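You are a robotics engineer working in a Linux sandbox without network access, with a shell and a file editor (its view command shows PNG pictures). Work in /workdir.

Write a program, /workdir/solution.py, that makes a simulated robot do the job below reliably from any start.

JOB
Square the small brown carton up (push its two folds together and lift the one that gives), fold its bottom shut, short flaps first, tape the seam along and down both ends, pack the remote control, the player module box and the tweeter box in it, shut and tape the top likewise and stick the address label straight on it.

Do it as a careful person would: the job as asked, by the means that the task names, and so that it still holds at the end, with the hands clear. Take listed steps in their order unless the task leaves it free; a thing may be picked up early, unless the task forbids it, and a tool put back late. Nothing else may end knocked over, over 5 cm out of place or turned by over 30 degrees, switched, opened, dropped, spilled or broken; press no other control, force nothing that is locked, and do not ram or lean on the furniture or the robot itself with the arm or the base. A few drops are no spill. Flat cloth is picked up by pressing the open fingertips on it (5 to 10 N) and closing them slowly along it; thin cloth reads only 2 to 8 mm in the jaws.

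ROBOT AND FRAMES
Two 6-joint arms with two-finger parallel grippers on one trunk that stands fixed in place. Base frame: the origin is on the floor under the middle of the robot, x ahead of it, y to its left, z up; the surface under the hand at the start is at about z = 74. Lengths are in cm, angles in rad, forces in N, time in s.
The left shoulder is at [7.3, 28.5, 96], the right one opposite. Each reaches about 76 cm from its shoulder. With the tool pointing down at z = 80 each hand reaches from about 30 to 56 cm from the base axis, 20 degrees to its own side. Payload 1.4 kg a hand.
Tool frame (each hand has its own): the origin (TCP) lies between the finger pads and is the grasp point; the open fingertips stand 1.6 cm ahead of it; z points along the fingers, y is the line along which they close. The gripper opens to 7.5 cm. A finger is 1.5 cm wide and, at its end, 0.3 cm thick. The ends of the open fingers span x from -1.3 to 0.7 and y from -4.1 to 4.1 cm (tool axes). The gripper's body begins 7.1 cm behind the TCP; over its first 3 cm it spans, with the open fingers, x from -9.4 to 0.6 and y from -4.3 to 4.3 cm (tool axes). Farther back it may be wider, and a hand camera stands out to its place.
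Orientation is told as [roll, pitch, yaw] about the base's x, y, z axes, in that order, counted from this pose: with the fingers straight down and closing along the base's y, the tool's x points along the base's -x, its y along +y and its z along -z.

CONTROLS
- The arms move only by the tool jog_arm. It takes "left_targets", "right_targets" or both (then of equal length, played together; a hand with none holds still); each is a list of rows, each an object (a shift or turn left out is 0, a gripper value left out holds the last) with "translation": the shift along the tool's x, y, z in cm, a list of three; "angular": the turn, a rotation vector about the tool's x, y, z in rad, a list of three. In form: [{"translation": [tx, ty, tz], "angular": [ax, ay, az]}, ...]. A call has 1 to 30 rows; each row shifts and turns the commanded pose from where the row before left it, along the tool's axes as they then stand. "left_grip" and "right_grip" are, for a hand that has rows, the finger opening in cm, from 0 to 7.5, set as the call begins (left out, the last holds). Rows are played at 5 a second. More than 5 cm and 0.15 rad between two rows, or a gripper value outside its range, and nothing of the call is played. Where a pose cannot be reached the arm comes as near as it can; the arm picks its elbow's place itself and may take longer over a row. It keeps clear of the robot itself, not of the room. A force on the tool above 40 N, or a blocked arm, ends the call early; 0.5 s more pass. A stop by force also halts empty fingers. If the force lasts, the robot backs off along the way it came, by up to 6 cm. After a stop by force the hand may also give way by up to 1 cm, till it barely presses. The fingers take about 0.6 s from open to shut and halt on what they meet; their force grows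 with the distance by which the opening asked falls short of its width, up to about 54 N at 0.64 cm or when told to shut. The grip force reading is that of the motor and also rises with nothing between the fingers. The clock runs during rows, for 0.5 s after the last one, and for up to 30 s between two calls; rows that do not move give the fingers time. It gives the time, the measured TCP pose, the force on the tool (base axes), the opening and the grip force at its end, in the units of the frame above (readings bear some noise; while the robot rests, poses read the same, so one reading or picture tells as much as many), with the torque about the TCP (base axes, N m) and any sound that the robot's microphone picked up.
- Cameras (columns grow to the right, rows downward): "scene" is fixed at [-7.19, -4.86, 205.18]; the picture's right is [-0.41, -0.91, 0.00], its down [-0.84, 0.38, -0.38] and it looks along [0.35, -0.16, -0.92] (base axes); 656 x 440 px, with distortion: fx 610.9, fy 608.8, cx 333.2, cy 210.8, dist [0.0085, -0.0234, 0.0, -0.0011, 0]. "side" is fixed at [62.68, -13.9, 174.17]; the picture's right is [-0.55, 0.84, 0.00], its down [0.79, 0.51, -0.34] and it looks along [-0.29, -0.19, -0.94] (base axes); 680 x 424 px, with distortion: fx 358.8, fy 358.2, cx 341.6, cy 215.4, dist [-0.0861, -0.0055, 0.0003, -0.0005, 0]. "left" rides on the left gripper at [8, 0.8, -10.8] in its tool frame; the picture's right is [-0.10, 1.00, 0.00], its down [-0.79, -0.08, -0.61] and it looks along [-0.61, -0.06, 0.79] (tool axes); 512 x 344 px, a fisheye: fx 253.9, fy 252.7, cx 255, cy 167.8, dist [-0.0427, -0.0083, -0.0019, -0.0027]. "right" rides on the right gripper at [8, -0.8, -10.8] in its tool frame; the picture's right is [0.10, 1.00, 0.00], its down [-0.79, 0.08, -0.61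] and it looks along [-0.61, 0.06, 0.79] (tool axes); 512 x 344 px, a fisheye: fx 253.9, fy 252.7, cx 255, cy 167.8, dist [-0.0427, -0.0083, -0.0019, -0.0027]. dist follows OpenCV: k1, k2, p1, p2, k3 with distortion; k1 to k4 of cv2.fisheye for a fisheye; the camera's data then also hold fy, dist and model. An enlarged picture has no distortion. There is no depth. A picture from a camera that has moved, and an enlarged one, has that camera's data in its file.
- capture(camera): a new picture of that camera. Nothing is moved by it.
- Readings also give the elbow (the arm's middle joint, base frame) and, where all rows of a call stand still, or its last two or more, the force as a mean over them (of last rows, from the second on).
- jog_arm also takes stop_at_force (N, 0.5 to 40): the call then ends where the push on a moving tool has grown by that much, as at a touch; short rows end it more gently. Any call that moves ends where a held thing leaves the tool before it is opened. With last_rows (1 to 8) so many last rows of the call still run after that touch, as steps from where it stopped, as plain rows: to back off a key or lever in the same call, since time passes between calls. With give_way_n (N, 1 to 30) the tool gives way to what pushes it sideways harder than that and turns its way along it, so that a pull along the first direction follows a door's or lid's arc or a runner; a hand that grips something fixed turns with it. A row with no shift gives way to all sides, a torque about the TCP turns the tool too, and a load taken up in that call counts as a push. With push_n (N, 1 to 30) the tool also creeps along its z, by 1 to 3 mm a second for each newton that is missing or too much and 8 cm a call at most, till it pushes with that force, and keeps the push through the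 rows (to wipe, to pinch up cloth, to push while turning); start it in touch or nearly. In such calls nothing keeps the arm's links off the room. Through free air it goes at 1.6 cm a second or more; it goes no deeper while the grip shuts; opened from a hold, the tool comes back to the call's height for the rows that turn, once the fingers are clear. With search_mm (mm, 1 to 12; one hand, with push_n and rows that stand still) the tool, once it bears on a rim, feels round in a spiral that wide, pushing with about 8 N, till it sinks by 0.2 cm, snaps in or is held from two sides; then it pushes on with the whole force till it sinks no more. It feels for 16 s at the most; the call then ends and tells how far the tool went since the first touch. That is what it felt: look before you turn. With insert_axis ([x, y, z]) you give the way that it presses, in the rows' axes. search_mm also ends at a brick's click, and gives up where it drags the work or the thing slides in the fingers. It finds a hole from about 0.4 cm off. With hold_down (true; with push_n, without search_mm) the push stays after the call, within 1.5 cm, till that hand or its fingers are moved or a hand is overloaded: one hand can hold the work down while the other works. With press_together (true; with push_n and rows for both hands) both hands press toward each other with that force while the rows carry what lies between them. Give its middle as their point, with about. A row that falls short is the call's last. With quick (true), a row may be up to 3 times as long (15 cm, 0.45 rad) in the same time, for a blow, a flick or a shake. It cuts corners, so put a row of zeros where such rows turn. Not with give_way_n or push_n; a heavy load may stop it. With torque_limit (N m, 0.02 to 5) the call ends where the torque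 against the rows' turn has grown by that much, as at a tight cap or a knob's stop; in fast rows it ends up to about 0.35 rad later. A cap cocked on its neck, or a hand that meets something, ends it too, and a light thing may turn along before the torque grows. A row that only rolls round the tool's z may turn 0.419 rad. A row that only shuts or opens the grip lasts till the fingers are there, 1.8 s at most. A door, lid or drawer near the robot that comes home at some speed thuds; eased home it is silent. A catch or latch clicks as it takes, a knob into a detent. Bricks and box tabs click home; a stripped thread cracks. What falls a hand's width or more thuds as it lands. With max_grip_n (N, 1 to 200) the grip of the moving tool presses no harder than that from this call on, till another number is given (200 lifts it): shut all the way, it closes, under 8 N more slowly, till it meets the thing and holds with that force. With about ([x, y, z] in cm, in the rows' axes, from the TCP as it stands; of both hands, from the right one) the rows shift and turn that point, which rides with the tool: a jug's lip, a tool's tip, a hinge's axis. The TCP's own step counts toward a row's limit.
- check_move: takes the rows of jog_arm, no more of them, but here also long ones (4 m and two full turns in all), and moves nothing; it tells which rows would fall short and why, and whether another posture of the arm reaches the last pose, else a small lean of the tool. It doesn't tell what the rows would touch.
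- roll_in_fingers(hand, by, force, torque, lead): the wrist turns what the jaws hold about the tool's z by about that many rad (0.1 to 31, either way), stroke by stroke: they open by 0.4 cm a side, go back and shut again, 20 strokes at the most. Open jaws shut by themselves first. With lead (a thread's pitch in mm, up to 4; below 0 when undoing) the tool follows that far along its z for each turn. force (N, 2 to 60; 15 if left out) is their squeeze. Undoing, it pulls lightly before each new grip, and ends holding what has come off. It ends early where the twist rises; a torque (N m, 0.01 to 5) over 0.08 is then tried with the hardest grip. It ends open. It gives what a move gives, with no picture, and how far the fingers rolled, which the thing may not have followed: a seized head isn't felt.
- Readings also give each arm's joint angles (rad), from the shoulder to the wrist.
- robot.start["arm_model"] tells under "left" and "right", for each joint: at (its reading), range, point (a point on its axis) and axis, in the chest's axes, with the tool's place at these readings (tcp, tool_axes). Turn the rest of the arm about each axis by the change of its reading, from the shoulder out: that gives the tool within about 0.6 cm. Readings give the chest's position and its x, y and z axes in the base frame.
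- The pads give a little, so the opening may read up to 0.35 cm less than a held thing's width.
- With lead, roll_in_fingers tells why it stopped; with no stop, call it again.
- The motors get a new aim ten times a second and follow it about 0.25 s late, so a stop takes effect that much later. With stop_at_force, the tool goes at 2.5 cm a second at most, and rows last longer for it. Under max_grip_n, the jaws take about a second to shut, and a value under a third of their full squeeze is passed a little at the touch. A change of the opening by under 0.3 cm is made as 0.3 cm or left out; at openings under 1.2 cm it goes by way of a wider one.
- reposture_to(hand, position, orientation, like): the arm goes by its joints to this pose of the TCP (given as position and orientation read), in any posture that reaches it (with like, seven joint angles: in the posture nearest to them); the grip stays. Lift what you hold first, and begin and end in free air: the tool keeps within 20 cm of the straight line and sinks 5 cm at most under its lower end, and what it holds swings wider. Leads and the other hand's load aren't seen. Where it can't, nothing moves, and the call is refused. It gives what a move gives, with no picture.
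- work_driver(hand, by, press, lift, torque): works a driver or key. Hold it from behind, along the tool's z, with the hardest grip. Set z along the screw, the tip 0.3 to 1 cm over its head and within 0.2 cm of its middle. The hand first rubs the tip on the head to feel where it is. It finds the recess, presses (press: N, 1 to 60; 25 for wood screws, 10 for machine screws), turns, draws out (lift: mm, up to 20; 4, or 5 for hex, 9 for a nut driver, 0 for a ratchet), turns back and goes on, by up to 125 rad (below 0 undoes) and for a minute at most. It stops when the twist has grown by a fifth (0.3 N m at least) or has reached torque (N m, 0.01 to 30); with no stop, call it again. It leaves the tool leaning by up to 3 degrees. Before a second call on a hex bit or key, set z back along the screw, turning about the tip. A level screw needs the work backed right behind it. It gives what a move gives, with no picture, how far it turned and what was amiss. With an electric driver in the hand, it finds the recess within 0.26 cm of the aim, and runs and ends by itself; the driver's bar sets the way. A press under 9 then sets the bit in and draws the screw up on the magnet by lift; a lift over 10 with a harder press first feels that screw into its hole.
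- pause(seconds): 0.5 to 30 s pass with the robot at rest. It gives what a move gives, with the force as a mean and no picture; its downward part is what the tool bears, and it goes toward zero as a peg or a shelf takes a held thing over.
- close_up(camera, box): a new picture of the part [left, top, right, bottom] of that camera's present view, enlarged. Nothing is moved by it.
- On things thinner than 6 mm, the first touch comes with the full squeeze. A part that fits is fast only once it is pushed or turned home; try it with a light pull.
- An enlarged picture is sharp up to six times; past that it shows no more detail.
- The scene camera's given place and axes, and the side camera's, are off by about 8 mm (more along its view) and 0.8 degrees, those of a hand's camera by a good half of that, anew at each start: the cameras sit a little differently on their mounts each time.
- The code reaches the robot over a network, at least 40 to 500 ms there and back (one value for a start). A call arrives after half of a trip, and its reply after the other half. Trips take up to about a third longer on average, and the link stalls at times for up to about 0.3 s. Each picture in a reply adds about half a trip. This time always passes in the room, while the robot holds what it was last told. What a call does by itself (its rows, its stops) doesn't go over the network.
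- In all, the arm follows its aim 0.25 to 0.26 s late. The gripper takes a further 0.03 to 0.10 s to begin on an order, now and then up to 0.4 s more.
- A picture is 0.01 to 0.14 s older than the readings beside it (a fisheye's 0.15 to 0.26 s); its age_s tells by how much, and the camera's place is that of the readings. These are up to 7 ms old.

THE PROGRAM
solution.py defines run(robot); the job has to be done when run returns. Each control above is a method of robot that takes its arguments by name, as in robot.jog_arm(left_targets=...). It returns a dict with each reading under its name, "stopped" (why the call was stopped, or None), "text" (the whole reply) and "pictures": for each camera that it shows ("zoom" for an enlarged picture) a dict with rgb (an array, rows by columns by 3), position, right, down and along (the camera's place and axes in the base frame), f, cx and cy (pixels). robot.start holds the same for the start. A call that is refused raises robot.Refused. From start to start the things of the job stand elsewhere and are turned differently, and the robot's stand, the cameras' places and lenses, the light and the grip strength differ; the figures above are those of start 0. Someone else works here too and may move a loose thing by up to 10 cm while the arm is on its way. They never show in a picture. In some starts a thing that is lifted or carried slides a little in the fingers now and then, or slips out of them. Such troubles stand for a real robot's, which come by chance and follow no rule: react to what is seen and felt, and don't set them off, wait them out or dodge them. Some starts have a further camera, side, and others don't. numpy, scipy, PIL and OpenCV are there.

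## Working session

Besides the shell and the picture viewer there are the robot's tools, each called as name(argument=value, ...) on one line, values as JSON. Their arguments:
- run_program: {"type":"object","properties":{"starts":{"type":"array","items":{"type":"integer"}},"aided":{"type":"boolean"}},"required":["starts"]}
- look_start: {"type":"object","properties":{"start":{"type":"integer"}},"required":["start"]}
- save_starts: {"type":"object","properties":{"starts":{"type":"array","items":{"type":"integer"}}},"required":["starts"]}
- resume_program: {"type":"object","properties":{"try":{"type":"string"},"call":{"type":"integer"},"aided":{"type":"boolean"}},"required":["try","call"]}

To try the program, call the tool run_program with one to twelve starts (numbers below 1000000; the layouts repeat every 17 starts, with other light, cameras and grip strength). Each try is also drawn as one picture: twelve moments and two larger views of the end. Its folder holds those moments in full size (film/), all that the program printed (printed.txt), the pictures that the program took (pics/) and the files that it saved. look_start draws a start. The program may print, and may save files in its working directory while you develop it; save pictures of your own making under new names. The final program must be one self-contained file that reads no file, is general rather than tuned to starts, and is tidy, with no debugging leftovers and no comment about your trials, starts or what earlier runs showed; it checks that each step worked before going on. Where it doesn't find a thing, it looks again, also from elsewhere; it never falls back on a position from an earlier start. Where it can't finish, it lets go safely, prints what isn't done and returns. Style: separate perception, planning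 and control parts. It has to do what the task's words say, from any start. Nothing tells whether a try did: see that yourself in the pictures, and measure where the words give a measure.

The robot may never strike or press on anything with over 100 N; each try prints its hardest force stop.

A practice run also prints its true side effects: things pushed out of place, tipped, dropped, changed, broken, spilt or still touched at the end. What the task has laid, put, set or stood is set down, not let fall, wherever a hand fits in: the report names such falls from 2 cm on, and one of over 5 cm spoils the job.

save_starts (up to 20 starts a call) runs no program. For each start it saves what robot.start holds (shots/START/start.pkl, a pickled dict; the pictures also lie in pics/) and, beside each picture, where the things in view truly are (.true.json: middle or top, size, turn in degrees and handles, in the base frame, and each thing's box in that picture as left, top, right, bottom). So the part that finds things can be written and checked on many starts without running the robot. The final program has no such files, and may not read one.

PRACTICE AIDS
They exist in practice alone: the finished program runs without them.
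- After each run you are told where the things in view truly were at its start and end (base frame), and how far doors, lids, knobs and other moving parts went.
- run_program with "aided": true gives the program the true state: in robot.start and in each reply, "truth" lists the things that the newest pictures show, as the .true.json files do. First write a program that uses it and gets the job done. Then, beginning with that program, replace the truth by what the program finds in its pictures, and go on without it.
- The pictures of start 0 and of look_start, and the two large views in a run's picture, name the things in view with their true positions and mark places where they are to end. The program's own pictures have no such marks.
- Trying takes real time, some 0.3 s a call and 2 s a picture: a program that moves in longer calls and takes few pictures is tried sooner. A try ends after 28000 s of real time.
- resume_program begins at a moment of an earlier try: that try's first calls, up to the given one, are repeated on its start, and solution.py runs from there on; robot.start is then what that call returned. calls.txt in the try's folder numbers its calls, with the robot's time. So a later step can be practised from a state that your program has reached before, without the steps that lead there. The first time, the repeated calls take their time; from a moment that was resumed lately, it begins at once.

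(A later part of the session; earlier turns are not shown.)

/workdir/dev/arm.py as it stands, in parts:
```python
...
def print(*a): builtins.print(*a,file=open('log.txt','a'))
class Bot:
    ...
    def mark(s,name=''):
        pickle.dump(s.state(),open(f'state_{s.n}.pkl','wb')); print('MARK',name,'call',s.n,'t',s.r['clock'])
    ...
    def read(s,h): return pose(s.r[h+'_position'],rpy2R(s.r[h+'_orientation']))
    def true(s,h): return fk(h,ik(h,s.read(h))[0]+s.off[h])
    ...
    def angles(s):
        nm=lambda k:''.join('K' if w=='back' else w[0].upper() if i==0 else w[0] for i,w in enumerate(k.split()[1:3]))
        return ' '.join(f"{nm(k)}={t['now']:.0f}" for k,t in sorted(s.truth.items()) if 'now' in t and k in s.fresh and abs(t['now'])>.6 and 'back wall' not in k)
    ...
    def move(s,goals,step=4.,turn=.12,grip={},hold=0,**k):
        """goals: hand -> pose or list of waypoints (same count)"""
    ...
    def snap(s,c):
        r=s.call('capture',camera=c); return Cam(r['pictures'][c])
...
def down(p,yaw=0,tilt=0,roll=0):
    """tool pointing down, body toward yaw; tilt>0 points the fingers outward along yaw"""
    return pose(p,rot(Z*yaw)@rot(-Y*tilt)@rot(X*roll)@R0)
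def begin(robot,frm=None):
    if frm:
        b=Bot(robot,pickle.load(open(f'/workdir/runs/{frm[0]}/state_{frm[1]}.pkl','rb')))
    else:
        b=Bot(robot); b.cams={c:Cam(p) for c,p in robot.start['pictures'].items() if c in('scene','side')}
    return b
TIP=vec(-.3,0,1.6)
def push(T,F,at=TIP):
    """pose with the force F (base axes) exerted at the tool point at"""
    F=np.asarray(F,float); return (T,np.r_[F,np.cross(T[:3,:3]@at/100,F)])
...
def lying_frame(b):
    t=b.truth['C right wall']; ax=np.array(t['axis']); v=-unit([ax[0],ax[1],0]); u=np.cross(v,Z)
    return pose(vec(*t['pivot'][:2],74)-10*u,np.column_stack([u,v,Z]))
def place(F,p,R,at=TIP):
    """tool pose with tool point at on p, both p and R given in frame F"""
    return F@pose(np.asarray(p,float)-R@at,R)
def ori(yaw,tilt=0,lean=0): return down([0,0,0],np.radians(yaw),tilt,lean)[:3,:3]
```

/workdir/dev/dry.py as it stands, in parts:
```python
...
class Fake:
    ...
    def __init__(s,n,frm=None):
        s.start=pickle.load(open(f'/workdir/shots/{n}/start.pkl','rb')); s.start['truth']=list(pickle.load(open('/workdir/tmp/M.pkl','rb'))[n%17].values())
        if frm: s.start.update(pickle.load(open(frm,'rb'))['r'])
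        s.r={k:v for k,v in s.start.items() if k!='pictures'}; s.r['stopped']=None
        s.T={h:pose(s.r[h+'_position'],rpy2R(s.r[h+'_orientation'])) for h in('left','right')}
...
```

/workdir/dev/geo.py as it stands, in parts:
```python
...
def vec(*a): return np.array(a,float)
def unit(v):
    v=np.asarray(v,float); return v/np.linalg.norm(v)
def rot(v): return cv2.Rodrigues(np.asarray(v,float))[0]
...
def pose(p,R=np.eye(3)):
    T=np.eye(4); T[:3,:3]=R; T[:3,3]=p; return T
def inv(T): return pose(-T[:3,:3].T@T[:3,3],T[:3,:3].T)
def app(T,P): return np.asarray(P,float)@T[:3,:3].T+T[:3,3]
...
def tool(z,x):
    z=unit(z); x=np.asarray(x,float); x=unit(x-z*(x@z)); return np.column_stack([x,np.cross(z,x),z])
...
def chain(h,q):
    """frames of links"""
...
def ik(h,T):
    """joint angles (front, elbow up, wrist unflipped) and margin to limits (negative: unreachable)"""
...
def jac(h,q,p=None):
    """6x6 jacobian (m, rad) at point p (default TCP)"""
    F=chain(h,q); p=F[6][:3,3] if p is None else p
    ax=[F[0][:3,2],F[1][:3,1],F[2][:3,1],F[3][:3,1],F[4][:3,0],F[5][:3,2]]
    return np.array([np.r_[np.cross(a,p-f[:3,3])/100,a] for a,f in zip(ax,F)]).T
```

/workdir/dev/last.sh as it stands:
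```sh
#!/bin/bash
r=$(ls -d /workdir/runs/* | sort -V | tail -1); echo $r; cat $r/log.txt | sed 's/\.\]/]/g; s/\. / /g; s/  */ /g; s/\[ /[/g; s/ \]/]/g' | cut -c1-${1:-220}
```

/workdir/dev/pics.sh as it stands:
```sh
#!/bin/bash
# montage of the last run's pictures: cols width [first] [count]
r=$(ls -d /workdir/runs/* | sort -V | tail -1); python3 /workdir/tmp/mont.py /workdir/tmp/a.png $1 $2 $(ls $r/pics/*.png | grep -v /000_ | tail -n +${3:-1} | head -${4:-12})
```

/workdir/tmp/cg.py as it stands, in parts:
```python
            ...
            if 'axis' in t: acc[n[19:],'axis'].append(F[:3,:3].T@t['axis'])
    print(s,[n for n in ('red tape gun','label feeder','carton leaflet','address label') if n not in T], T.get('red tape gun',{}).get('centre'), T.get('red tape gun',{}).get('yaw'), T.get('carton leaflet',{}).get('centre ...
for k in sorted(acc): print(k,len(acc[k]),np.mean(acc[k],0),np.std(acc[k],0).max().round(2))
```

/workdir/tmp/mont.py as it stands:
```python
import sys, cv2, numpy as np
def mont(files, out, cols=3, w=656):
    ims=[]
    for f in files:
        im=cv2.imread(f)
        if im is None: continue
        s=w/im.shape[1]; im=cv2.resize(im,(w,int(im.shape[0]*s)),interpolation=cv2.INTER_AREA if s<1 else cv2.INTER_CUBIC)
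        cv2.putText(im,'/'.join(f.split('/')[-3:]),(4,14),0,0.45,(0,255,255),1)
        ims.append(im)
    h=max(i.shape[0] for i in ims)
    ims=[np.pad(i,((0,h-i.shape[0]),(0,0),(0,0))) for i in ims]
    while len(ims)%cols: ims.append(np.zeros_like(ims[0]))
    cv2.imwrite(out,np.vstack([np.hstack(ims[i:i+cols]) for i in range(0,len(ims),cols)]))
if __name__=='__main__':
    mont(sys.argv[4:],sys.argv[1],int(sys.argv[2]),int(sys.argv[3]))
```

resume_program(try="013_start12", call=61, aided=true)

```text
start 12: the program ran to its end; ended at 141 s after 14 calls; force stops 0; side effects: none; picture: runs/022_start12/film.png
truly, at the start (base frame, cm): remote control middle [46.0, 34.4, 74.9], turned -169.0 degrees; small brown carton inside top [45.6, 2.7, 81.3], turned -110.0 degrees; player module box middle [35.8, 23.0, 75.4], turned 163.0 degrees; tweeter box middle [35.4, 35.7, 75.8], turned 145.0 degrees; address label middle [55.7, 22.3, 81.5], turned -79.0 degrees; small brown carton back bottom flap middle [37.0, -9.1, 75.1], turned to 0.0 degrees (shut 90.0, open 0.0); small brown carton right bottom flap middle [36.4, -12.1, 74.4], turned to -0.0 degrees (shut 90.0, open 0.0); small brown carton front bottom flap middle [41.7, 4.1, 74.2], turned to 0.0 degrees (shut 90.0, open 0.0); small brown carton left bottom flap middle [43.1, 6.8, 74.8], turned to 0.0 degrees (shut 90.0, open 0.0); small brown carton back wall middle [44.9, -11.9, 75.1], turned to 178.0 degrees (shut 90.0, open 0.0); small brown carton left wall middle [50.6, 4.1, 74.8], turned to 2.0 degrees (shut 90.0, open 0.0); label feeder middle [58.9, 22.9, 77.7], turned -79.0 degrees; small brown carton back top flap middle [52.8, -14.7, 75.1], turned to 0.0 degrees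 (shut 90.0, open 0.0); small brown carton front top flap middle [57.5, -1.5, 74.2], turned to 0.0 degrees (shut 90.0, open 0.0); small brown carton left top flap middle [58.2, 1.4, 74.8], turned to 0.0 degrees (shut 90.0, open 0.0); red tape gun middle [39.8, -39.8, 76.9], turned 7.0 degrees
truly, at the end (base frame, cm): small brown carton middle [41.1, 10.9, 74.2], turned -101.0 degrees; remote control middle [46.0, 34.4, 74.9], turned -169.0 degrees; small brown carton inside top [37.0, 11.7, 81.4], turned -101.0 degrees; player module box middle [35.8, 24.2, 75.4], turned 171.0 degrees; tweeter box middle [35.4, 35.7, 75.8], turned 145.0 degrees; address label middle [55.7, 22.3, 81.5], turned -79.0 degrees; red tape gun middle [39.8, -39.8, 76.9], turned 7.0 degrees; small brown carton right wall middle [37.8, -5.7, 75.1], turned to 7.4 degrees (shut 90.0, open 0.0); small brown carton right bottom flap middle [30.0, -4.1, 75.1], turned to 0.2 degrees (shut 90.0, open 0.0); small brown carton right top flap middle [45.6, -7.3, 75.1], turned to 0.0 degrees (shut 90.0, open 0.0); small brown carton back wall middle [38.4, -2.7, 76.4], turned to 172.6 degrees (shut 90.0, open 0.0); small brown carton left bottom flap middle [33.9, 15.5, 75.5], turned to 0.1 degrees (shut 90.0, open 0.0); small brown carton back bottom flap middle [30.2, -1.0, 76.4], turned to 0.2 degrees (shut 90.0, open 0.0); small brown carton back top flap middle [46.6, -4.3, 76.4], turned to 0.0 degrees (shut 90.0, open 0.0); small brown carton left wall middle [41.7, 13.9, 75.5], turned to 7.4 degrees (shut 90.0, open 0.0); small brown carton front bottom flap middle [32.9, 12.6, 74.2], turned to 0.1 degrees (shut 90.0, open 0.0)
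truly, parts that move: small brown carton back bottom flap turns from 90 (shut) to 0 (open) degrees: 0 at the start, 0 to 0.5 on the way, 0.2 at the end; small brown carton right bottom flap turns from 90 (shut) to 0 (open) degrees: -0 at the start, -0.1 to 0.2 on the way, 0.2 at the end; small brown carton front bottom flap turns from 90 (shut) to 0 (open) degrees: 0 at the start, 0 to 0.1 on the way, 0.1 at the end; small brown carton left bottom flap turns from 90 (shut) to 0 (open) degrees: 0 at the start, 0 to 0.1 on the way, 0.1 at the end; small brown carton back wall turns from 90 (shut) to 0 (open) degrees: 178 at the start, 93.2 to 178 on the way, 172.6 at the end; small brown carton left wall turns from 90 (shut) to 0 (open) degrees: 2 at the start, 2 to 86.8 on the way, 7.4 at the end; small brown carton back top flap turns from 90 (shut) to 0 (open) degrees: 0 at the start, 0 to 0 on the way, 0 at the end; small brown carton front top flap turns from 90 (shut) to 0 (open) degrees: 0 at the start, 0 to 0.1 on the way, -0 at the end
```

```bash
cd /workdir; dev/last.sh 400; dev/pics.sh 3 560 2
```

```text
/workdir/runs/022_start12
63 rest r p[33.9 -20.8 83.3] e[0.2 -0.1 -0.3] a0.7 F[6 2 -1] g0.0 Lw=35 Rw=35
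 [21.9 4.1 10.7] [10 -0 0.3]
MARK call 63 t 114.1
64 ready r p[33.5 -24.2 81.6] e[0.5 0 0.2] a0.4 F[-1 0 3] g3.0 Lw=35 Rw=35
 [22.3 0.5 10.6] [10.2 -0.3 0.3]
65 97 r p[35.4 -15 88.2] e[-1.1 -3.2 1.4] a7.7 F[-7 -11 10] g3.0 Lw=70 Rw=70
 [11.8 -0.2 15] [9.6 -0.2 0.3]
67 left away r p[36.9 -11.6 86] e[0.4 0.2 -0.8] a0.7 F[2 -0 2] g3.0 Lw=34 Rw=34
 [8.2 0.3 13.4] [1.5 -0.8 0.3]
68 132 r p[37.9 -5.4 82] e[-0.6 -1 -1.3] a2.7 F[-8 -8 -0] g3.0 Lw=23 Rw=23
 [1.9 -0.3 9.2] [-0 -0.9 0.3]
MARK call 69 t 127.8
70 5 r p[38.2 -4.5 79.4] e[-0.5 -0.7 -1.2] a2.3 F[-5 -5 1] g3.0 Lw=12 Rw=12
 [0.9 -0.3 6.7] [-0.6 -0.9 0.3]
71 3 r p[38.4 -4.3 77.6] e[-0.3 -0.5 -1] a1.7 F[1 1 1] g3.0 Lw=4 Rw=4
 [0.7 -0.1 4.9] [-0.6 -0.9 0.3]
72 1.2 r p[38.4 -4.2 76.8] e[-0.3 -0.4 -0] a1.6 F[0 0 6] g3.0 Lw=2 Rw=2
 [0.7 -0.2 4.1] [-0.6 -0.9 0.3]
MARK call 73 t 132.6
74 free r p[33.7 -23.2 87.3] e[0.4 -0 -0.2] a0.7 F[2 2 0] g3.0 Lw=7 Rw=7
 [20.4 0.4 15.1] [-0.6 -0.9 0.4]
MARK call 75 t 140.0
```

View /workdir/tmp/a.png

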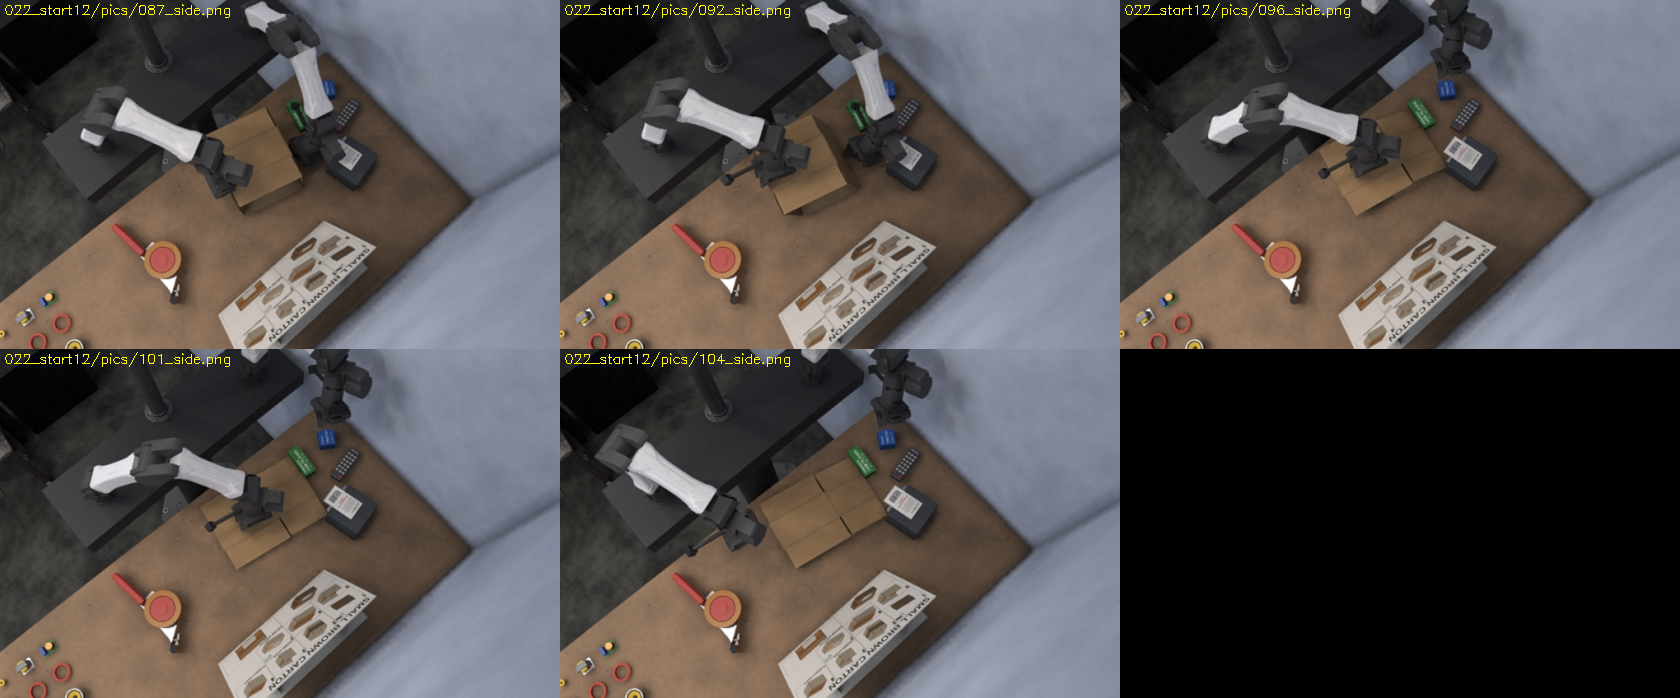

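```bash
cd /workdir; python3 - <<'E'
import sys; sys.path.insert(0,'dev')
from geo import *
import pickle
np.set_printoptions(precision=1,suppress=True)
f=open('runs/021_start12/hist.pkl','rb'); u=vec(-.28,-.96,0)
try:
    while 1:
        d=pickle.load(f); o=[]
        for h in('left','right'):
            C,R,Fo,To=d[h]; qc,qr=ik(h,C)[0],ik(h,R)[0]; tau=(qc-qr)*vec(80,80,80,10,10,10)
            p=app(R,[-.3,0,1.6]); J=jac(h,qr,p)[:3]; W=np.diag([1,1,1,3,3,3.]); F=np.linalg.lstsq(W@J.T,W@tau,rcond=None)[0]
            o+=[h[0],'z',round(R[2,3],1),'read',round(np.array(Fo)@u,1),round(Fo[2],1),'defl',round(F@u,1),round(F[2],1)]
        print(*o)
except EOFError: pass
E
```

```text
l z 75.5 read -2.5 2.2 defl 3.3 -1.5 r z 87.6 read 3.2 -0.5 defl -0.6 1.3
l z 75.6 read -1.3 2.1 defl 2.2 -1.3 r z 81.8 read -0.4 1.5 defl -0.7 -0.7
l z 75.6 read -1.7 0.5 defl 2.2 -1.3 r z 85.8 read 1.8 -2.1 defl -0.4 1.8
l z 75.6 read -1.3 1.2 defl 2.2 -1.3 r z 87.7 read 4.8 0.1 defl -1.5 0.0
l z 75.6 read -1.6 1.8 defl 2.0 -1.4 r z 81.7 read -0.1 2.3 defl -0.1 0.1
l z 75.6 read -0.6 1.9 defl 2.0 -1.4 r z 85.8 read 3.9 -1.5 defl -0.2 2.2
l z 75.6 read -1.6 1.2 defl 2.0 -1.4 r z 87.8 read 3.7 0.1 defl -1.7 -0.3
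l z 75.6 read -0.5 1.9 defl 2.0 -1.4 r z 81.8 read -0.2 1.5 defl -0.5 -0.6
l z 75.6 read -2.2 1.8 defl 2.0 -1.4 r z 85.8 read 3.5 -3.4 defl -0.1 2.4
l z 75.6 read -2.2 1.7 defl 2.0 -1.4 r z 87.6 read 4.7 -0.6 defl -1.6 0.2
l z 75.6 read -2.6 2.0 defl 1.9 -1.4 r z 81.7 read -0.5 2.0 defl -0.1 0.2
l z 75.6 read -1.0 1.0 defl 1.9 -1.4 r z 85.7 read 1.3 -0.8 defl -0.1 2.5
l z 75.6 read -2.2 2.1 defl 1.9 -1.4 r z 87.7 read 5.1 -0.8 defl -1.5 0.1
l z 75.7 read -1.7 2.1 defl 1.9 -1.4 r z 81.8 read -2.1 0.5 defl -0.5 -0.5
l z 75.7 read -0.9 2.2 defl 1.9 -1.4 r z 85.8 read 0.1 -2.2 defl -0.4 1.8
```

```bash
cd /workdir; cat > tmp/defl.py <<'E'
import sys; sys.path.insert(0,'dev')
from geo import *
import pickle
np.set_printoptions(precision=1,suppress=True)
f=open(sys.argv[1]+'/hist.pkl','rb'); u=vec(-.28,-.96,0)
try:
    while 1:
        d=pickle.load(f); o=[]
        for h in('left','right'):
            C,R,Fo,To=d[h]; qc,qr=ik(h,C)[0],ik(h,R)[0]; tau=(qc-qr)*vec(80,80,80,10,10,10)
            p=app(R,[-.3,0,1.6]); w=np.linalg.solve(jac(h,qr,p).T,tau)
            o+=[h[0],'z',round(R[2,3],1),'defl',round(w[:3]@u,1),round(w[2],1),'T',w[3:]*100, 'q',qr]
        print(*o)
except EOFError: pass
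E
python3 tmp/defl.py runs/022_start12 | head -4; python3 - <<'E'
import cv2,glob
fs=sorted(glob.glob('/workdir/runs/022_start12/film/*')); print([f.split('/')[-1] for f in fs])
a=cv2.imread('/workdir/runs/022_start12/pics/092_side.png')[90:290,160:440]
cv2.imwrite('/workdir/tmp/a.png',cv2.resize(a,None,fx=3.5,fy=3.5,interpolation=cv2.INTER_CUBIC))
E
```

```text
l z 75.7 defl 0.6 -2.1 T [-15.9  72.1 -29.1] q [-0.3  1.   1.4  0.8  0.5  0.1] r z 83.4 defl 4.8 1.2 T [  71.7 -215.7  -21.6] q [0.2 0.4 2.  0.8 0.  0.6]
l z 75.3 defl -1.1 0.0 T [-34.  -30.5  27. ] q [-0.3  1.   1.4  0.8  0.6  0.1] r z 81.5 defl 3.3 -1.2 T [  35.8 -264.7  -74.3] q [ 0.1  0.2  2.4  0.5 -0.4 -1.1]
l z 75.3 defl -0.2 -0.2 T [-12.5  11.7  -5.4] q [-0.2  1.   1.4  0.8  0.6  0.1] r z 88.2 defl -7.7 -11.6 T [-62.5  17.6 -14.2] q [ 0.6  0.5  1.6  1.1  0.1 -0.6]
l z 95.1 defl 0.6 -0.4 T [ -7.6 -66.   15. ] q [0.1 0.1 1.9 1.  0.4 0.4] r z 86.0 defl 2.4 -3.1 T [  44.4 -119.6    5.4] q [ 0.6  0.5  1.6  1.  -0.  -0.6]
['00_110s.png', '01_110s.png', '02_110s.png', '03_119s.png', '04_119s.png', '05_126s.png', '06_126s.png', '07_133s.png', '08_133s.png', '09_140s.png', '10_140s.png', '11_141s.png']
```

View /workdir/tmp/a.png

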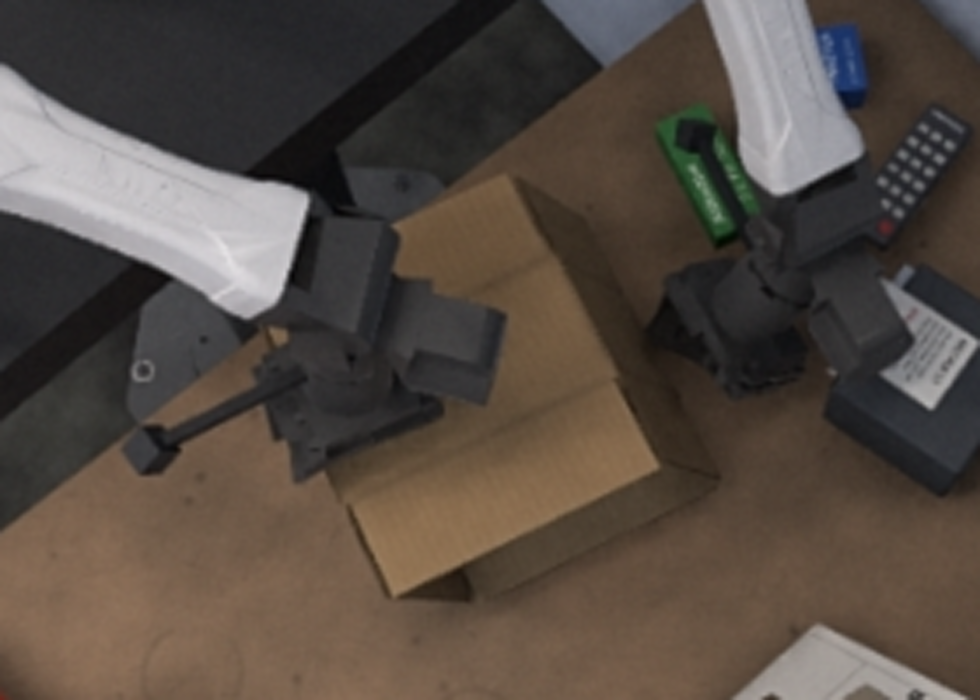

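```bash
cd /workdir
cat >> dev/arm.py <<'E'
def felt(b,h,at=TIP):
    """force exerted, from the joints' deflection"""
    R=b.read(h); qc,qr=ik(h,b.bias[h]@b.cmd[h])[0],ik(h,R)[0]; J=jac(h,qr,app(R,at))[:3]; W=np.diag([1,1,1,3,3,3.])
    return np.linalg.lstsq(W@J.T,W@((qc-qr)*K),rcond=None)[0]
E
cat > solution.py <<'E'
import sys; sys.path.insert(0,'/workdir/dev'); sys.dont_write_bytecode=True
from arm import *
FROM=('022_start12',63)
RT=vec(-.3,-2.25,1.6)
def run(robot):
    b=begin(robot,FROM)
    b.snap('side'); F=lying_frame(b); u,v=F[:3,0],F[:3,1]
    def wall(th,f,out=0,du=0,dz=0):
        t=np.radians(th); l=np.arcsin(2.2*np.sin(max(t,np.pi/2))/4.5)
        return push(place(F,[10+11.8*np.cos(t)+.5*np.sin(t)+out+du,0,.3+11.8*np.sin(t)-.3*np.cos(t)+dz],ori(90,.1,l),RT),f[0]*u+f[1]*Z,TIP)
    def show(t): print(b.n,t,b.angles(),'tip',app(inv(F),app(b.true('right'),RT)).round(1),'pivot',app(inv(F),b.truth['C right wall']['pivot']).round(1),[(felt(b,h)@F[:3,:3]).round(1) for h in H])
    b.move({'right':[wall(35,(0,0),4,0,6),wall(35,(0,0),3,0,.5)],'left':push(place(F,[-10.4,0,.4],ori(90,0,-.6)),2*u-Z)},grip={'right':4.5}); show('ready')
    b.move({'right':[wall(a,(-2,0),0,0,.7) for a in (45,60,75,90,98)]},step=1.5); show(98)
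    b.move({'right':wall(100,(-2,-6))},step=1.5); show(100); b.snap('side')
    b.move({'left':[push(place(F,[-13,0,2],ori(90,0,-.6)),0*u),push(place(F,[-20,-4,10],ori(90,0,-.5)),0*u),push(place(F,[-26,-10,20],ori(90,.4,-.3)),0*u)]}); show('left away')
    b.move({'right':[wall(a,(-1,-5)) for a in (110,120,132)]},step=1.5); show(132); b.snap('side'); b.mark()
    for a in (145,160,172,178):
        du=11.8*(np.cos(np.radians(132))-np.cos(np.radians(a)))
        b.move({'right':wall(a,(0,-5),0,du)},step=1); show(a)
    b.snap('side'); b.mark(); F=lying_frame(b)
    b.move({'right':[wall(a,(0,0)) for a in range(165,85,-15)]+[wall(90,(0,0),5,0,3)]},step=1.5); show('free')
    b.snap('side'); b.mark()
E
python3 dev/dry.py 12 | grep -E 'UNR|FLEX' | head
```

```text
(no output)
```

resume_program(try="022_start12", call=63, aided=true)

```text
start 12: the program ran to its end; ended at 142 s after 15 calls; force stops 0; side effects: none; picture: runs/023_start12/film.png
truly, at the start (base frame, cm): remote control middle [46.0, 34.4, 74.9], turned -169.0 degrees; small brown carton inside top [45.6, 2.7, 81.3], turned -110.0 degrees; player module box middle [35.8, 23.0, 75.4], turned 163.0 degrees; tweeter box middle [35.4, 35.7, 75.8], turned 145.0 degrees; address label middle [55.7, 22.3, 81.5], turned -79.0 degrees; small brown carton back bottom flap middle [37.0, -9.1, 75.1], turned to 0.0 degrees (shut 90.0, open 0.0); small brown carton right bottom flap middle [36.4, -12.1, 74.4], turned to -0.0 degrees (shut 90.0, open 0.0); small brown carton front bottom flap middle [41.7, 4.1, 74.2], turned to 0.0 degrees (shut 90.0, open 0.0); small brown carton left bottom flap middle [43.1, 6.8, 74.8], turned to 0.0 degrees (shut 90.0, open 0.0); small brown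 carton back wall middle [44.9, -11.9, 75.1], turned to 178.0 degrees (shut 90.0, open 0.0); small brown carton left wall middle [50.6, 4.1, 74.8], turned to 2.0 degrees (shut 90.0, open 0.0); label feeder middle [58.9, 22.9, 77.7], turned -79.0 degrees; small brown carton back top flap middle [52.8, -14.7, 75.1], turned to 0.0 degrees (shut 90.0, open 0.0); small brown carton front top flap middle [57.5, -1.5, 74.2], turned to 0.0 degrees (shut 90.0, open 0.0); small brown carton left top flap middle [58.2, 1.4, 74.8], turned to 0.0 degrees (shut 90.0, open 0.0); red tape gun middle [39.8, -39.8, 76.9], turned 7.0 degrees
truly, at the end (base frame, cm): small brown carton middle [40.1, 1.0, 74.2], turned -106.0 degrees; remote control middle [46.0, 34.4, 74.9], turned -169.0 degrees; player module box middle [35.8, 23.0, 75.4], turned 163.0 degrees; tweeter box middle [35.4, 35.7, 75.8], turned 145.0 degrees; address label middle [55.7, 22.3, 81.5], turned -79.0 degrees; small brown carton right wall middle [37.4, -8.6, 81.4], turned to 91.5 degrees (shut 90.0, open 0.0); small brown carton right bottom flap middle [29.7, -6.4, 81.4], turned to -0.1 degrees (shut 90.0, open 0.0); small brown carton right top flap middle [45.1, -10.7, 81.4], turned to -0.0 degrees (shut 90.0, open 0.0); small brown carton back wall middle [40.2, 1.4, 88.5], turned to 88.5 degrees (shut 90.0, open 0.0); small brown carton back bottom flap middle [32.1, 3.7, 88.5], turned to 0.5 degrees (shut 90.0, open 0.0); small brown carton back top flap middle [48.3, -0.8, 88.6], turned to -1.3 degrees (shut 90.0, open 0.0); small brown carton left bottom flap middle [35.2, 13.2, 81.4], turned to 0.0 degrees (shut 90.0, open 0.0); small brown carton front bottom flap middle [32.0, 3.3, 74.2], turned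 to 0.7 degrees (shut 90.0, open 0.0); small brown carton front top flap middle [48.2, -1.2, 74.2], turned to 0.1 degrees (shut 90.0, open 0.0); small brown carton left wall middle [42.9, 11.0, 81.4], turned to 91.5 degrees (shut 90.0, open 0.0); small brown carton left top flap middle [50.5, 8.8, 81.4], turned to 1.2 degrees (shut 90.0, open 0.0)
truly, parts that move: small brown carton back bottom flap turns from 90 (shut) to 0 (open) degrees: 0 at the start, 0 to 0.5 on the way, 0.5 at the end; small brown carton right bottom flap turns from 90 (shut) to 0 (open) degrees: -0 at the start, -0.1 to -0 on the way, -0.1 at the end; small brown carton front bottom flap turns from 90 (shut) to 0 (open) degrees: 0 at the start, 0 to 0.7 on the way, 0.7 at the end; small brown carton left bottom flap turns from 90 (shut) to 0 (open) degrees: 0 at the start, 0 to 0 on the way, 0 at the end; small brown carton back wall turns from 90 (shut) to 0 (open) degrees: 178 at the start, 45 to 178 on the way, 88.5 at the end; small brown carton left wall turns from 90 (shut) to 0 (open) degrees: 2 at the start, 2 to 135 on the way, 91.5 at the end; small brown carton back top flap turns from 90 (shut) to 0 (open) degrees: 0 at the start, -1.3 to 0 on the way, -1.3 at the end; small brown carton front top flap turns from 90 (shut) to 0 (open) degrees: 0 at the start, 0 to 0.1 on the way, 0.1 at the end
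```

```bash
cd /workdir; dev/last.sh 400
```

```text
/workdir/runs/023_start12
65 ready Lw=35 Rw=35 tip [23 0.2 7.5] pivot [10 -0.3 0.3] [array([-0.2, -0.3, 0.1]), array([-1.1, -0 , -1.7])]
66 98 Lw=95 Rw=95 tip [8.6 0.1 13.1] pivot [9.7 0.3 0.9] [array([0.3, -0.3, 0]), array([-2.1, 0 , -1])]
67 100 Fb=1 Lw=97 Rw=97 tip [8.4 0.3 12.4] pivot [9.7 0.2 0.3] [array([0.3, -0.3, 0]), array([-3.5, -0.2, -8.2])]
69 left away Fb=1 Lw=97 Rw=97 tip [8.4 0.3 12.4] pivot [9.7 0.2 0.3] [array([0 , -0.3, 0.3]), array([-3.3, -0.2, -8])]
70 132 Fb=1 Lw=133 Rw=133 tip [1.7 0 9.3] pivot [9.6 0.2 0.3] [array([-0 , -0.3, 0.7]), array([0.9, -0 , -3.6])]
MARK call 71 t 127.9
72 145 Fb=1 Lw=135 Rw=135 tip [1.5 -0.1 9.1] pivot [9.6 0.2 0.3] [array([-0.1, -0.3, 0.7]), array([-1.8, 0.8, -11.3])]
73 160 Fb=1 Lw=135 Rw=135 tip [1.5 -0.2 9.3] pivot [9.6 0.2 0.3] [array([-0.1, -0.3, 0.7]), array([-6.3, 1.6, -23.2])]
74 172 Fb=1 Lw=135 Rw=135 tip [1.6 -0.3 9.2] pivot [9.6 0.2 0.3] [array([-0.1, -0.3, 0.7]), array([-7.8, 1.7, -31.4])]
75 178 Fb=1 Lw=135 Rw=135 tip [1.6 -0.3 9.4] pivot [9.6 0.2 0.3] [array([-0.1, -0.3, 0.7]), array([-8 , 1.6, -35.7])]
MARK call 76 t 134.6
77 free Kt=-1 Fb=1 Lt=1 Lw=92 Rw=92 tip [15.4 0.3 14.8] pivot [9.7 -0.2 0.3] [array([-0.1, -0.3, 0.7]), array([1.4, -0.7, 2.3])]
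MARK call 78 t 141.0
```

```bash
cd /workdir
cat tmp/maps.py | head -40; cat > tmp/lay2.py <<'E'
import sys,pickle; sys.path.insert(0,'/workdir/dev')
from geo import *
M=pickle.load(open('/workdir/tmp/M.pkl','rb')); S=3.2
def px(p): p=np.asarray(p,float); return np.stack([(55-p[...,1])*S,(95-p[...,0])*S],-1).astype(np.int32)
ims=[]
for n in range(17):
    im=np.full((int(105*S),int(140*S),3),255,np.uint8)
    for x in range(0,91,10):
        for y in range(-80,51,10): cv2.circle(im,tuple(px([x,y])),2 if y==0 or x==40 else 1,(150,150,150),-1)
    cv2.rectangle(im,tuple(px([16,40])),tuple(px([-5,-40])),(200,200,200),1)
    for y in(30,-30): cv2.circle(im,tuple(px([6,y])),int(50*S),(255,220,220),1); cv2.circle(im,tuple(px([6,y])),3,(0,0,0),-1)
    def box(c,s,yaw,col):
        R=rot(Z*np.radians(yaw))[:2,:2]; P=np.array([[1,1],[1,-1],[-1,-1],[-1,1]])*np.array(s[:2])/2@R.T+c[:2]; cv2.polylines(im,[px(P)],True,col,2)
    for k,t in M[n].items():
        if k.endswith('inside'):
            R=rot(Z*np.radians(t['yaw'])); box(np.array(t['top'])+R@[7,4.2,0],[34,23.8],t['yaw'],(30,90,160))
        elif 'size' in t and 'centre' in t and 'carton' not in k.replace('carton leaflet',''):
            col={'remote control':(0,0,0),'player module box':(0,160,0),'tweeter box':(255,0,0),'red tape gun':(0,0,255),'address label':(200,0,200)}.get(k,(120,120,120)); box(np.array(t['centre']),t['size'],t['yaw'],col)
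    cv2.putText(im,str(n),(5,22),0,.8,(0,0,0),2); cv2.rectangle(im,(0,0),(im.shape[1]-1,im.shape[0]-1),(0,0,0),1); ims.append(im)
ims+=[ims[0]*0+255]*3
cv2.imwrite('/workdir/tmp/a.png',np.vstack([np.hstack(ims[i:i+4]) for i in range(0,20,4)]))
E
python3 tmp/lay2.py
```

```text
import sys; sys.path.insert(0,'dev')
from geo import *
import pickle
S=3.0
xs=np.arange(105,-15,-1/S); ys=np.arange(60,-85,-1/S)
G=np.stack([*np.meshgrid(xs,ys,indexing='ij'),np.full((len(xs),len(ys)),74.5)],-1)
px=lambda p:(int((60-p[1])*S),int((105-p[0])*S))
out=[]
for s in range(17):
    best=np.zeros(G.shape,np.float32); sc=np.full(G.shape[:2],-9.)
    for k in (s,s+17,s+34):
        st=pickle.load(open(f'shots/{k}/start.pkl','rb'))
        for c in('scene','side'):
            cam=Cam(st['pictures'][c]); uv=cam.project(G).astype(np.float32)
            im=cv2.remap(cam.rgb.astype(np.float32),uv[...,0],uv[...,1],cv2.INTER_LINEAR)
            l=np.log(im+4); col=np.minimum(l.max(-1)-l.min(-1),.35)
            d=G-cam.T[:3,3]; steep=-d[...,2]/np.linalg.norm(d,axis=-1)
            v=cv2.GaussianBlur(col,(0,0),2)+.3*steep-9*(im.sum(-1)==0)
            m=v>sc; best[m]=(im*110/np.mean(cam.rgb))[m]; sc[m]=v[m]
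    im=np.ascontiguousarray(np.clip(best,0,255).astype(np.uint8)[...,::-1])
    for y in(30,-30): cv2.circle(im,px((6,y)),int(50*S),(0,255,255),1); cv2.circle(im,px((6,y)),5,(0,255,255),-1)
    cv2.line(im,px((16,40)),px((16,-40)),(255,255,0),1)
    cv2.putText(im,str(s),(5,25),0,.9,(255,255,255),2); out.append(im)
out+=[out[0]*0]*3
cv2.imwrite('tmp/a.png',np.vstack([np.hstack(out[i:i+4]) for i in range(0,20,4)]))
```

View /workdir/tmp/a.png

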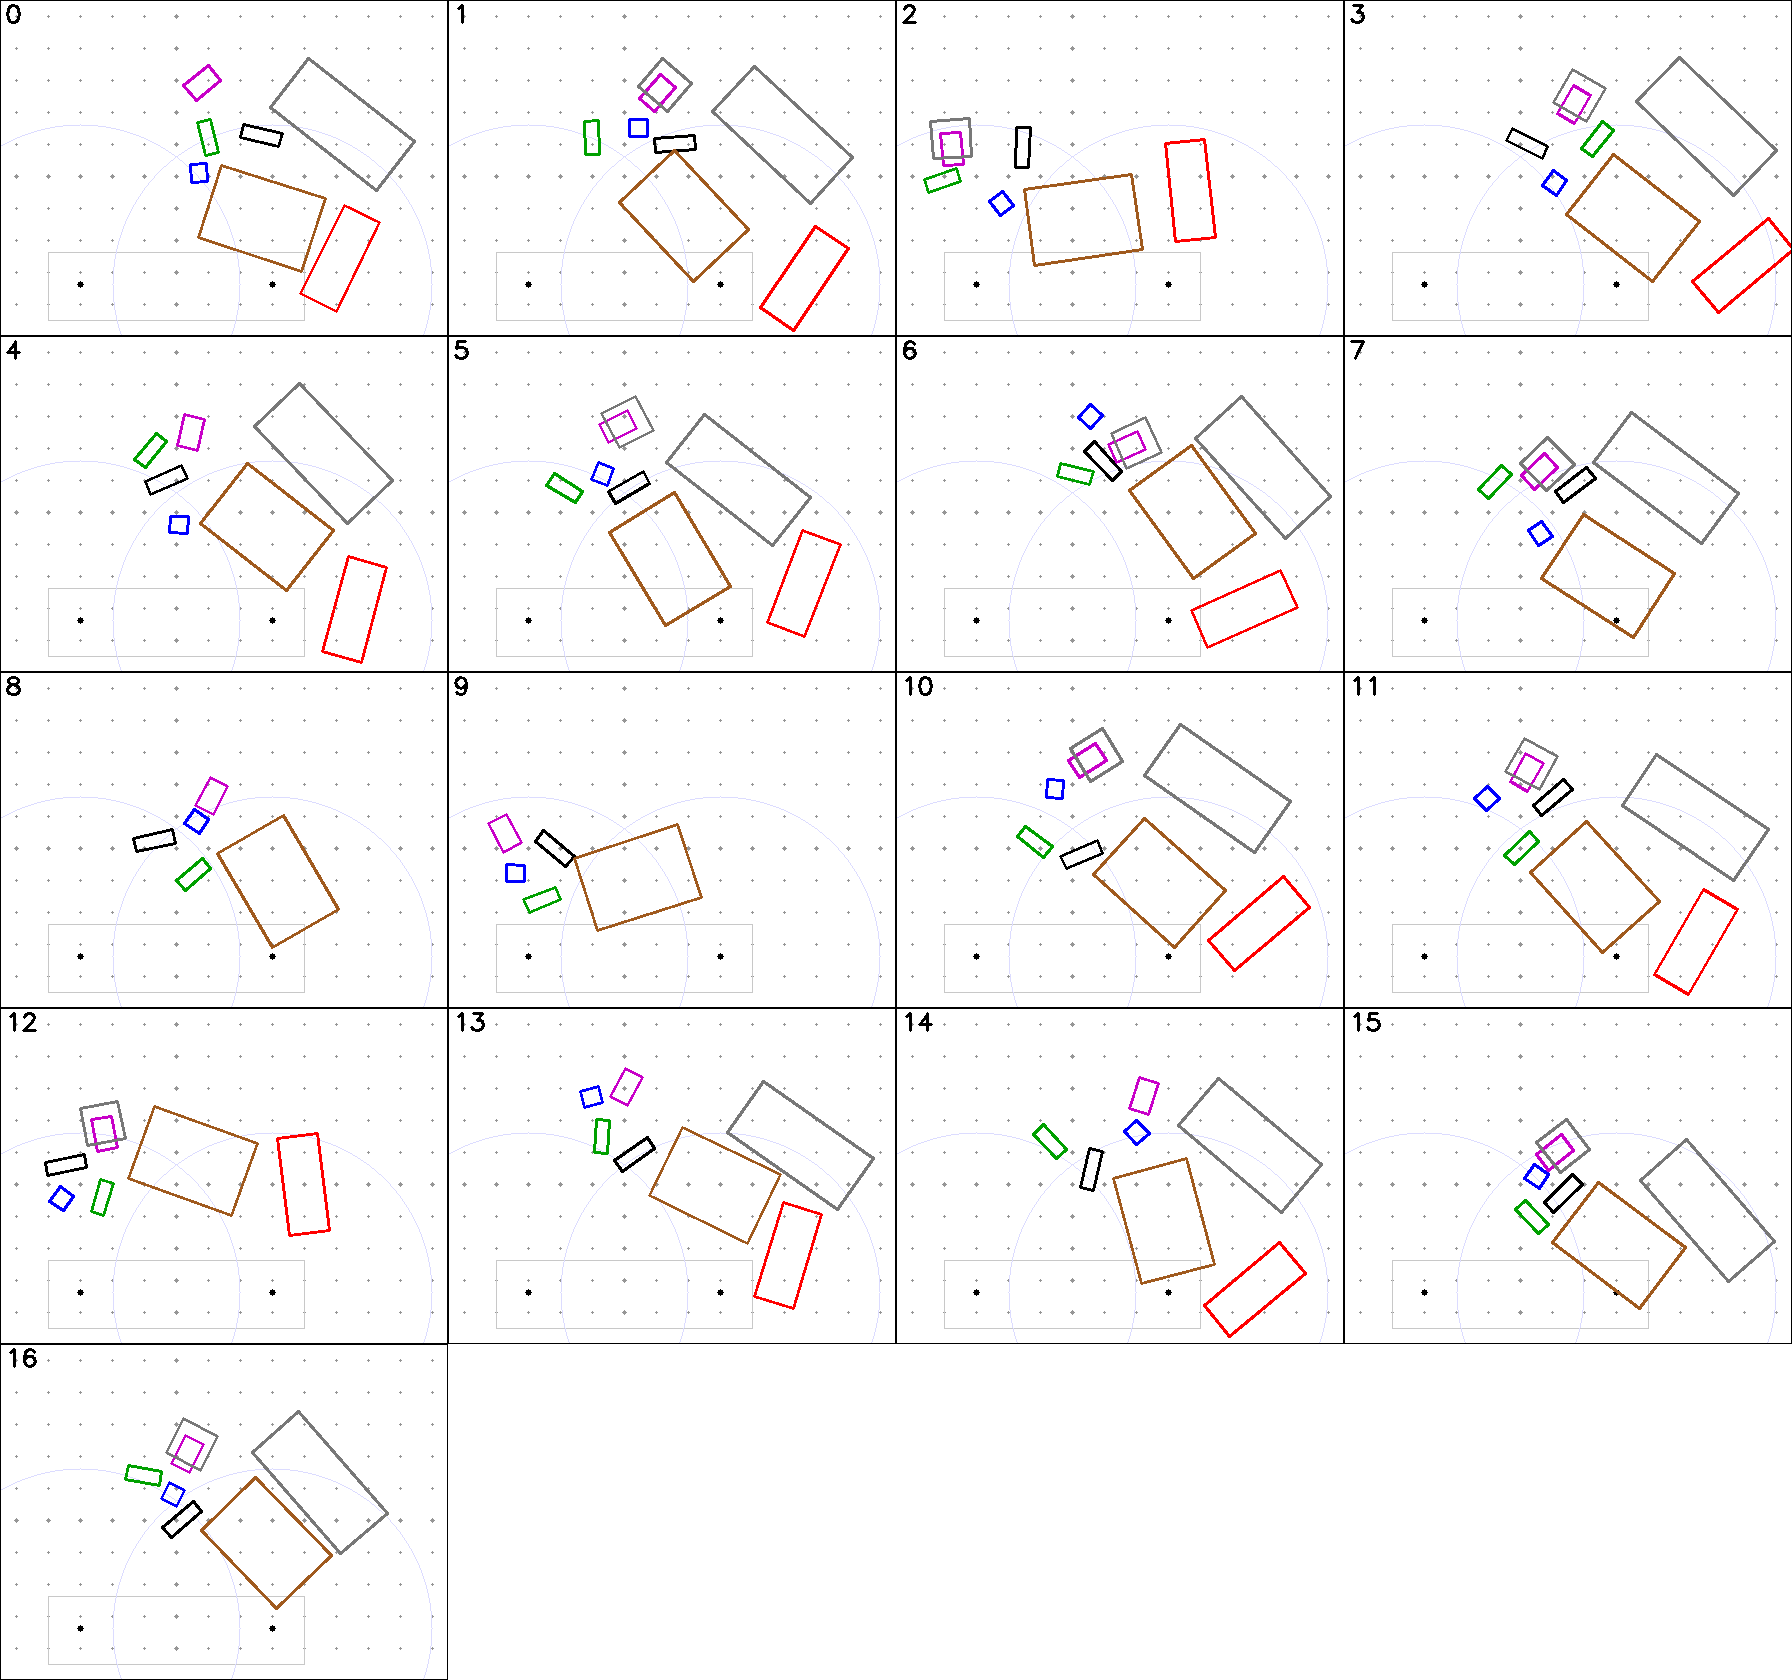

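```bash
cd /workdir; cat >> dev/arm.py <<'E'
def tube_frame(b):
    """centre of the tube; x to the right wall, y to the top flaps, z to the back wall"""
    T=b.truth; c=lambda k:np.array(T['C '+k]['centre']); pv=lambda k:np.array(T['C '+k]['pivot'])
    u=unit(c('right wall')-c('left wall')); w=-unit(T['C right wall']['axis']); n=unit(np.cross(u,w))
    return pose((c('right wall')+c('left wall'))/2,np.column_stack([np.cross(w,n),w,n]))
E
cat > tmp/turn.py <<'E'
import sys; sys.path.insert(0,'/workdir/dev')
from arm import *
import arm,builtins; print=builtins.print
def turn_frames(p0,p1,yaw,n=7,h0=7.2,h1=11.9):
    out=[]
    for t in np.linspace(0,1,n):
        a=t*np.pi/2; z=h1*np.sin(a)+h0*np.cos(a)+1.5
        out.append(pose([*(np.array(p0)*(1-t)+np.array(p1)*t),74+z],rot(Z*yaw)@rot(-X*a)))
    return out
def driver(h,C,al,be,gap=0):
    s=1 if h=='left' else -1; d=vec(0,np.cos(be),-np.sin(be))
    z=s*X*np.cos(al)+d*np.sin(al); x=-s*X*np.sin(al)+d*np.cos(al)
    at=vec(-1.2 if al>0 else .6,0,1.6)
    return place(C,[-s*(10.2+gap),0,0],tool(z,x),at),at
if __name__=='__main__':
  for p,yaw in(((40,1),-106),((36,-20),-112),((36,-20),-90),((36,-20),-135)):
    Cs=turn_frames(p,p,np.radians(yaw))
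    for h in H:
        res=[]
        for be in range(-180,180,15):
            ms=[]
            for C in Cs:
                best=(-9,0)
                for al in range(-50,46,10):
                    T,_=driver(h,C,np.radians(al),np.radians(be)); q,m=ik(h,T); Fr=chain(h,q)
                    clear=min(app(T,[8,0,-10.8])[2]-2.5,Fr[4][2,3]-5,Fr[3][2,3]-5,app(T,[-4.4,0,-8])[2]-6)-74
                    m=min(m,(clear-2)/10)
                    best=max(best,(m,al))
                ms.append(best)
            res.append((round(min(ms)[0],2),be,[a for _,a in ms]))
        print(p,yaw,h,sorted(res)[-1:-3:-1])
E
python3 tmp/turn.py | sed 's/np.float64//g'
```

```text
(40, 1) -106 left [((0.13), -165, [-50, -50, -50, -50, -50, -50, -50]), ((0.05), 15, [30, 40, 40, 40, 40, 40, 40])]
(40, 1) -106 right [((0.22), 60, [40, 40, 40, 40, 40, 40, 30]), ((0.2), 45, [40, 40, 40, 40, 40, 40, 40])]
(36, -20) -112 left [((0.19), 15, [10, 40, 40, 40, 40, 40, 20]), ((0.18), -165, [-50, -40, -40, -40, -40, -40, -40])]
(36, -20) -112 right [((0.17), -150, [-40, -30, -40, -40, -50, -40, -30]), ((0.14), -135, [-40, -40, -40, -50, -40, -30, -20])]
(36, -20) -90 left [((0.44), 45, [40, 40, 40, 40, 40, 40, 40]), ((0.39), 60, [40, 40, 40, 40, 40, 40, 10])]
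(36, -20) -90 right [((0.18), -165, [-50, -50, -50, -50, -50, -50, -50]), ((-0.06), -150, [-50, -50, -50, -50, -50, -50, -50])]
(36, -20) -135 left [((-0.31), 165, [-30, -40, -50, -50, -50, -50, -50]), ((-0.44), -15, [40, 30, 40, 40, 40, 40, 40])]
(36, -20) -135 right [((0.16), -75, [-50, -40, -30, -20, -20, -10, -10]), ((0.15), -90, [-50, -40, -40, -30, -20, -20, -10])]
```

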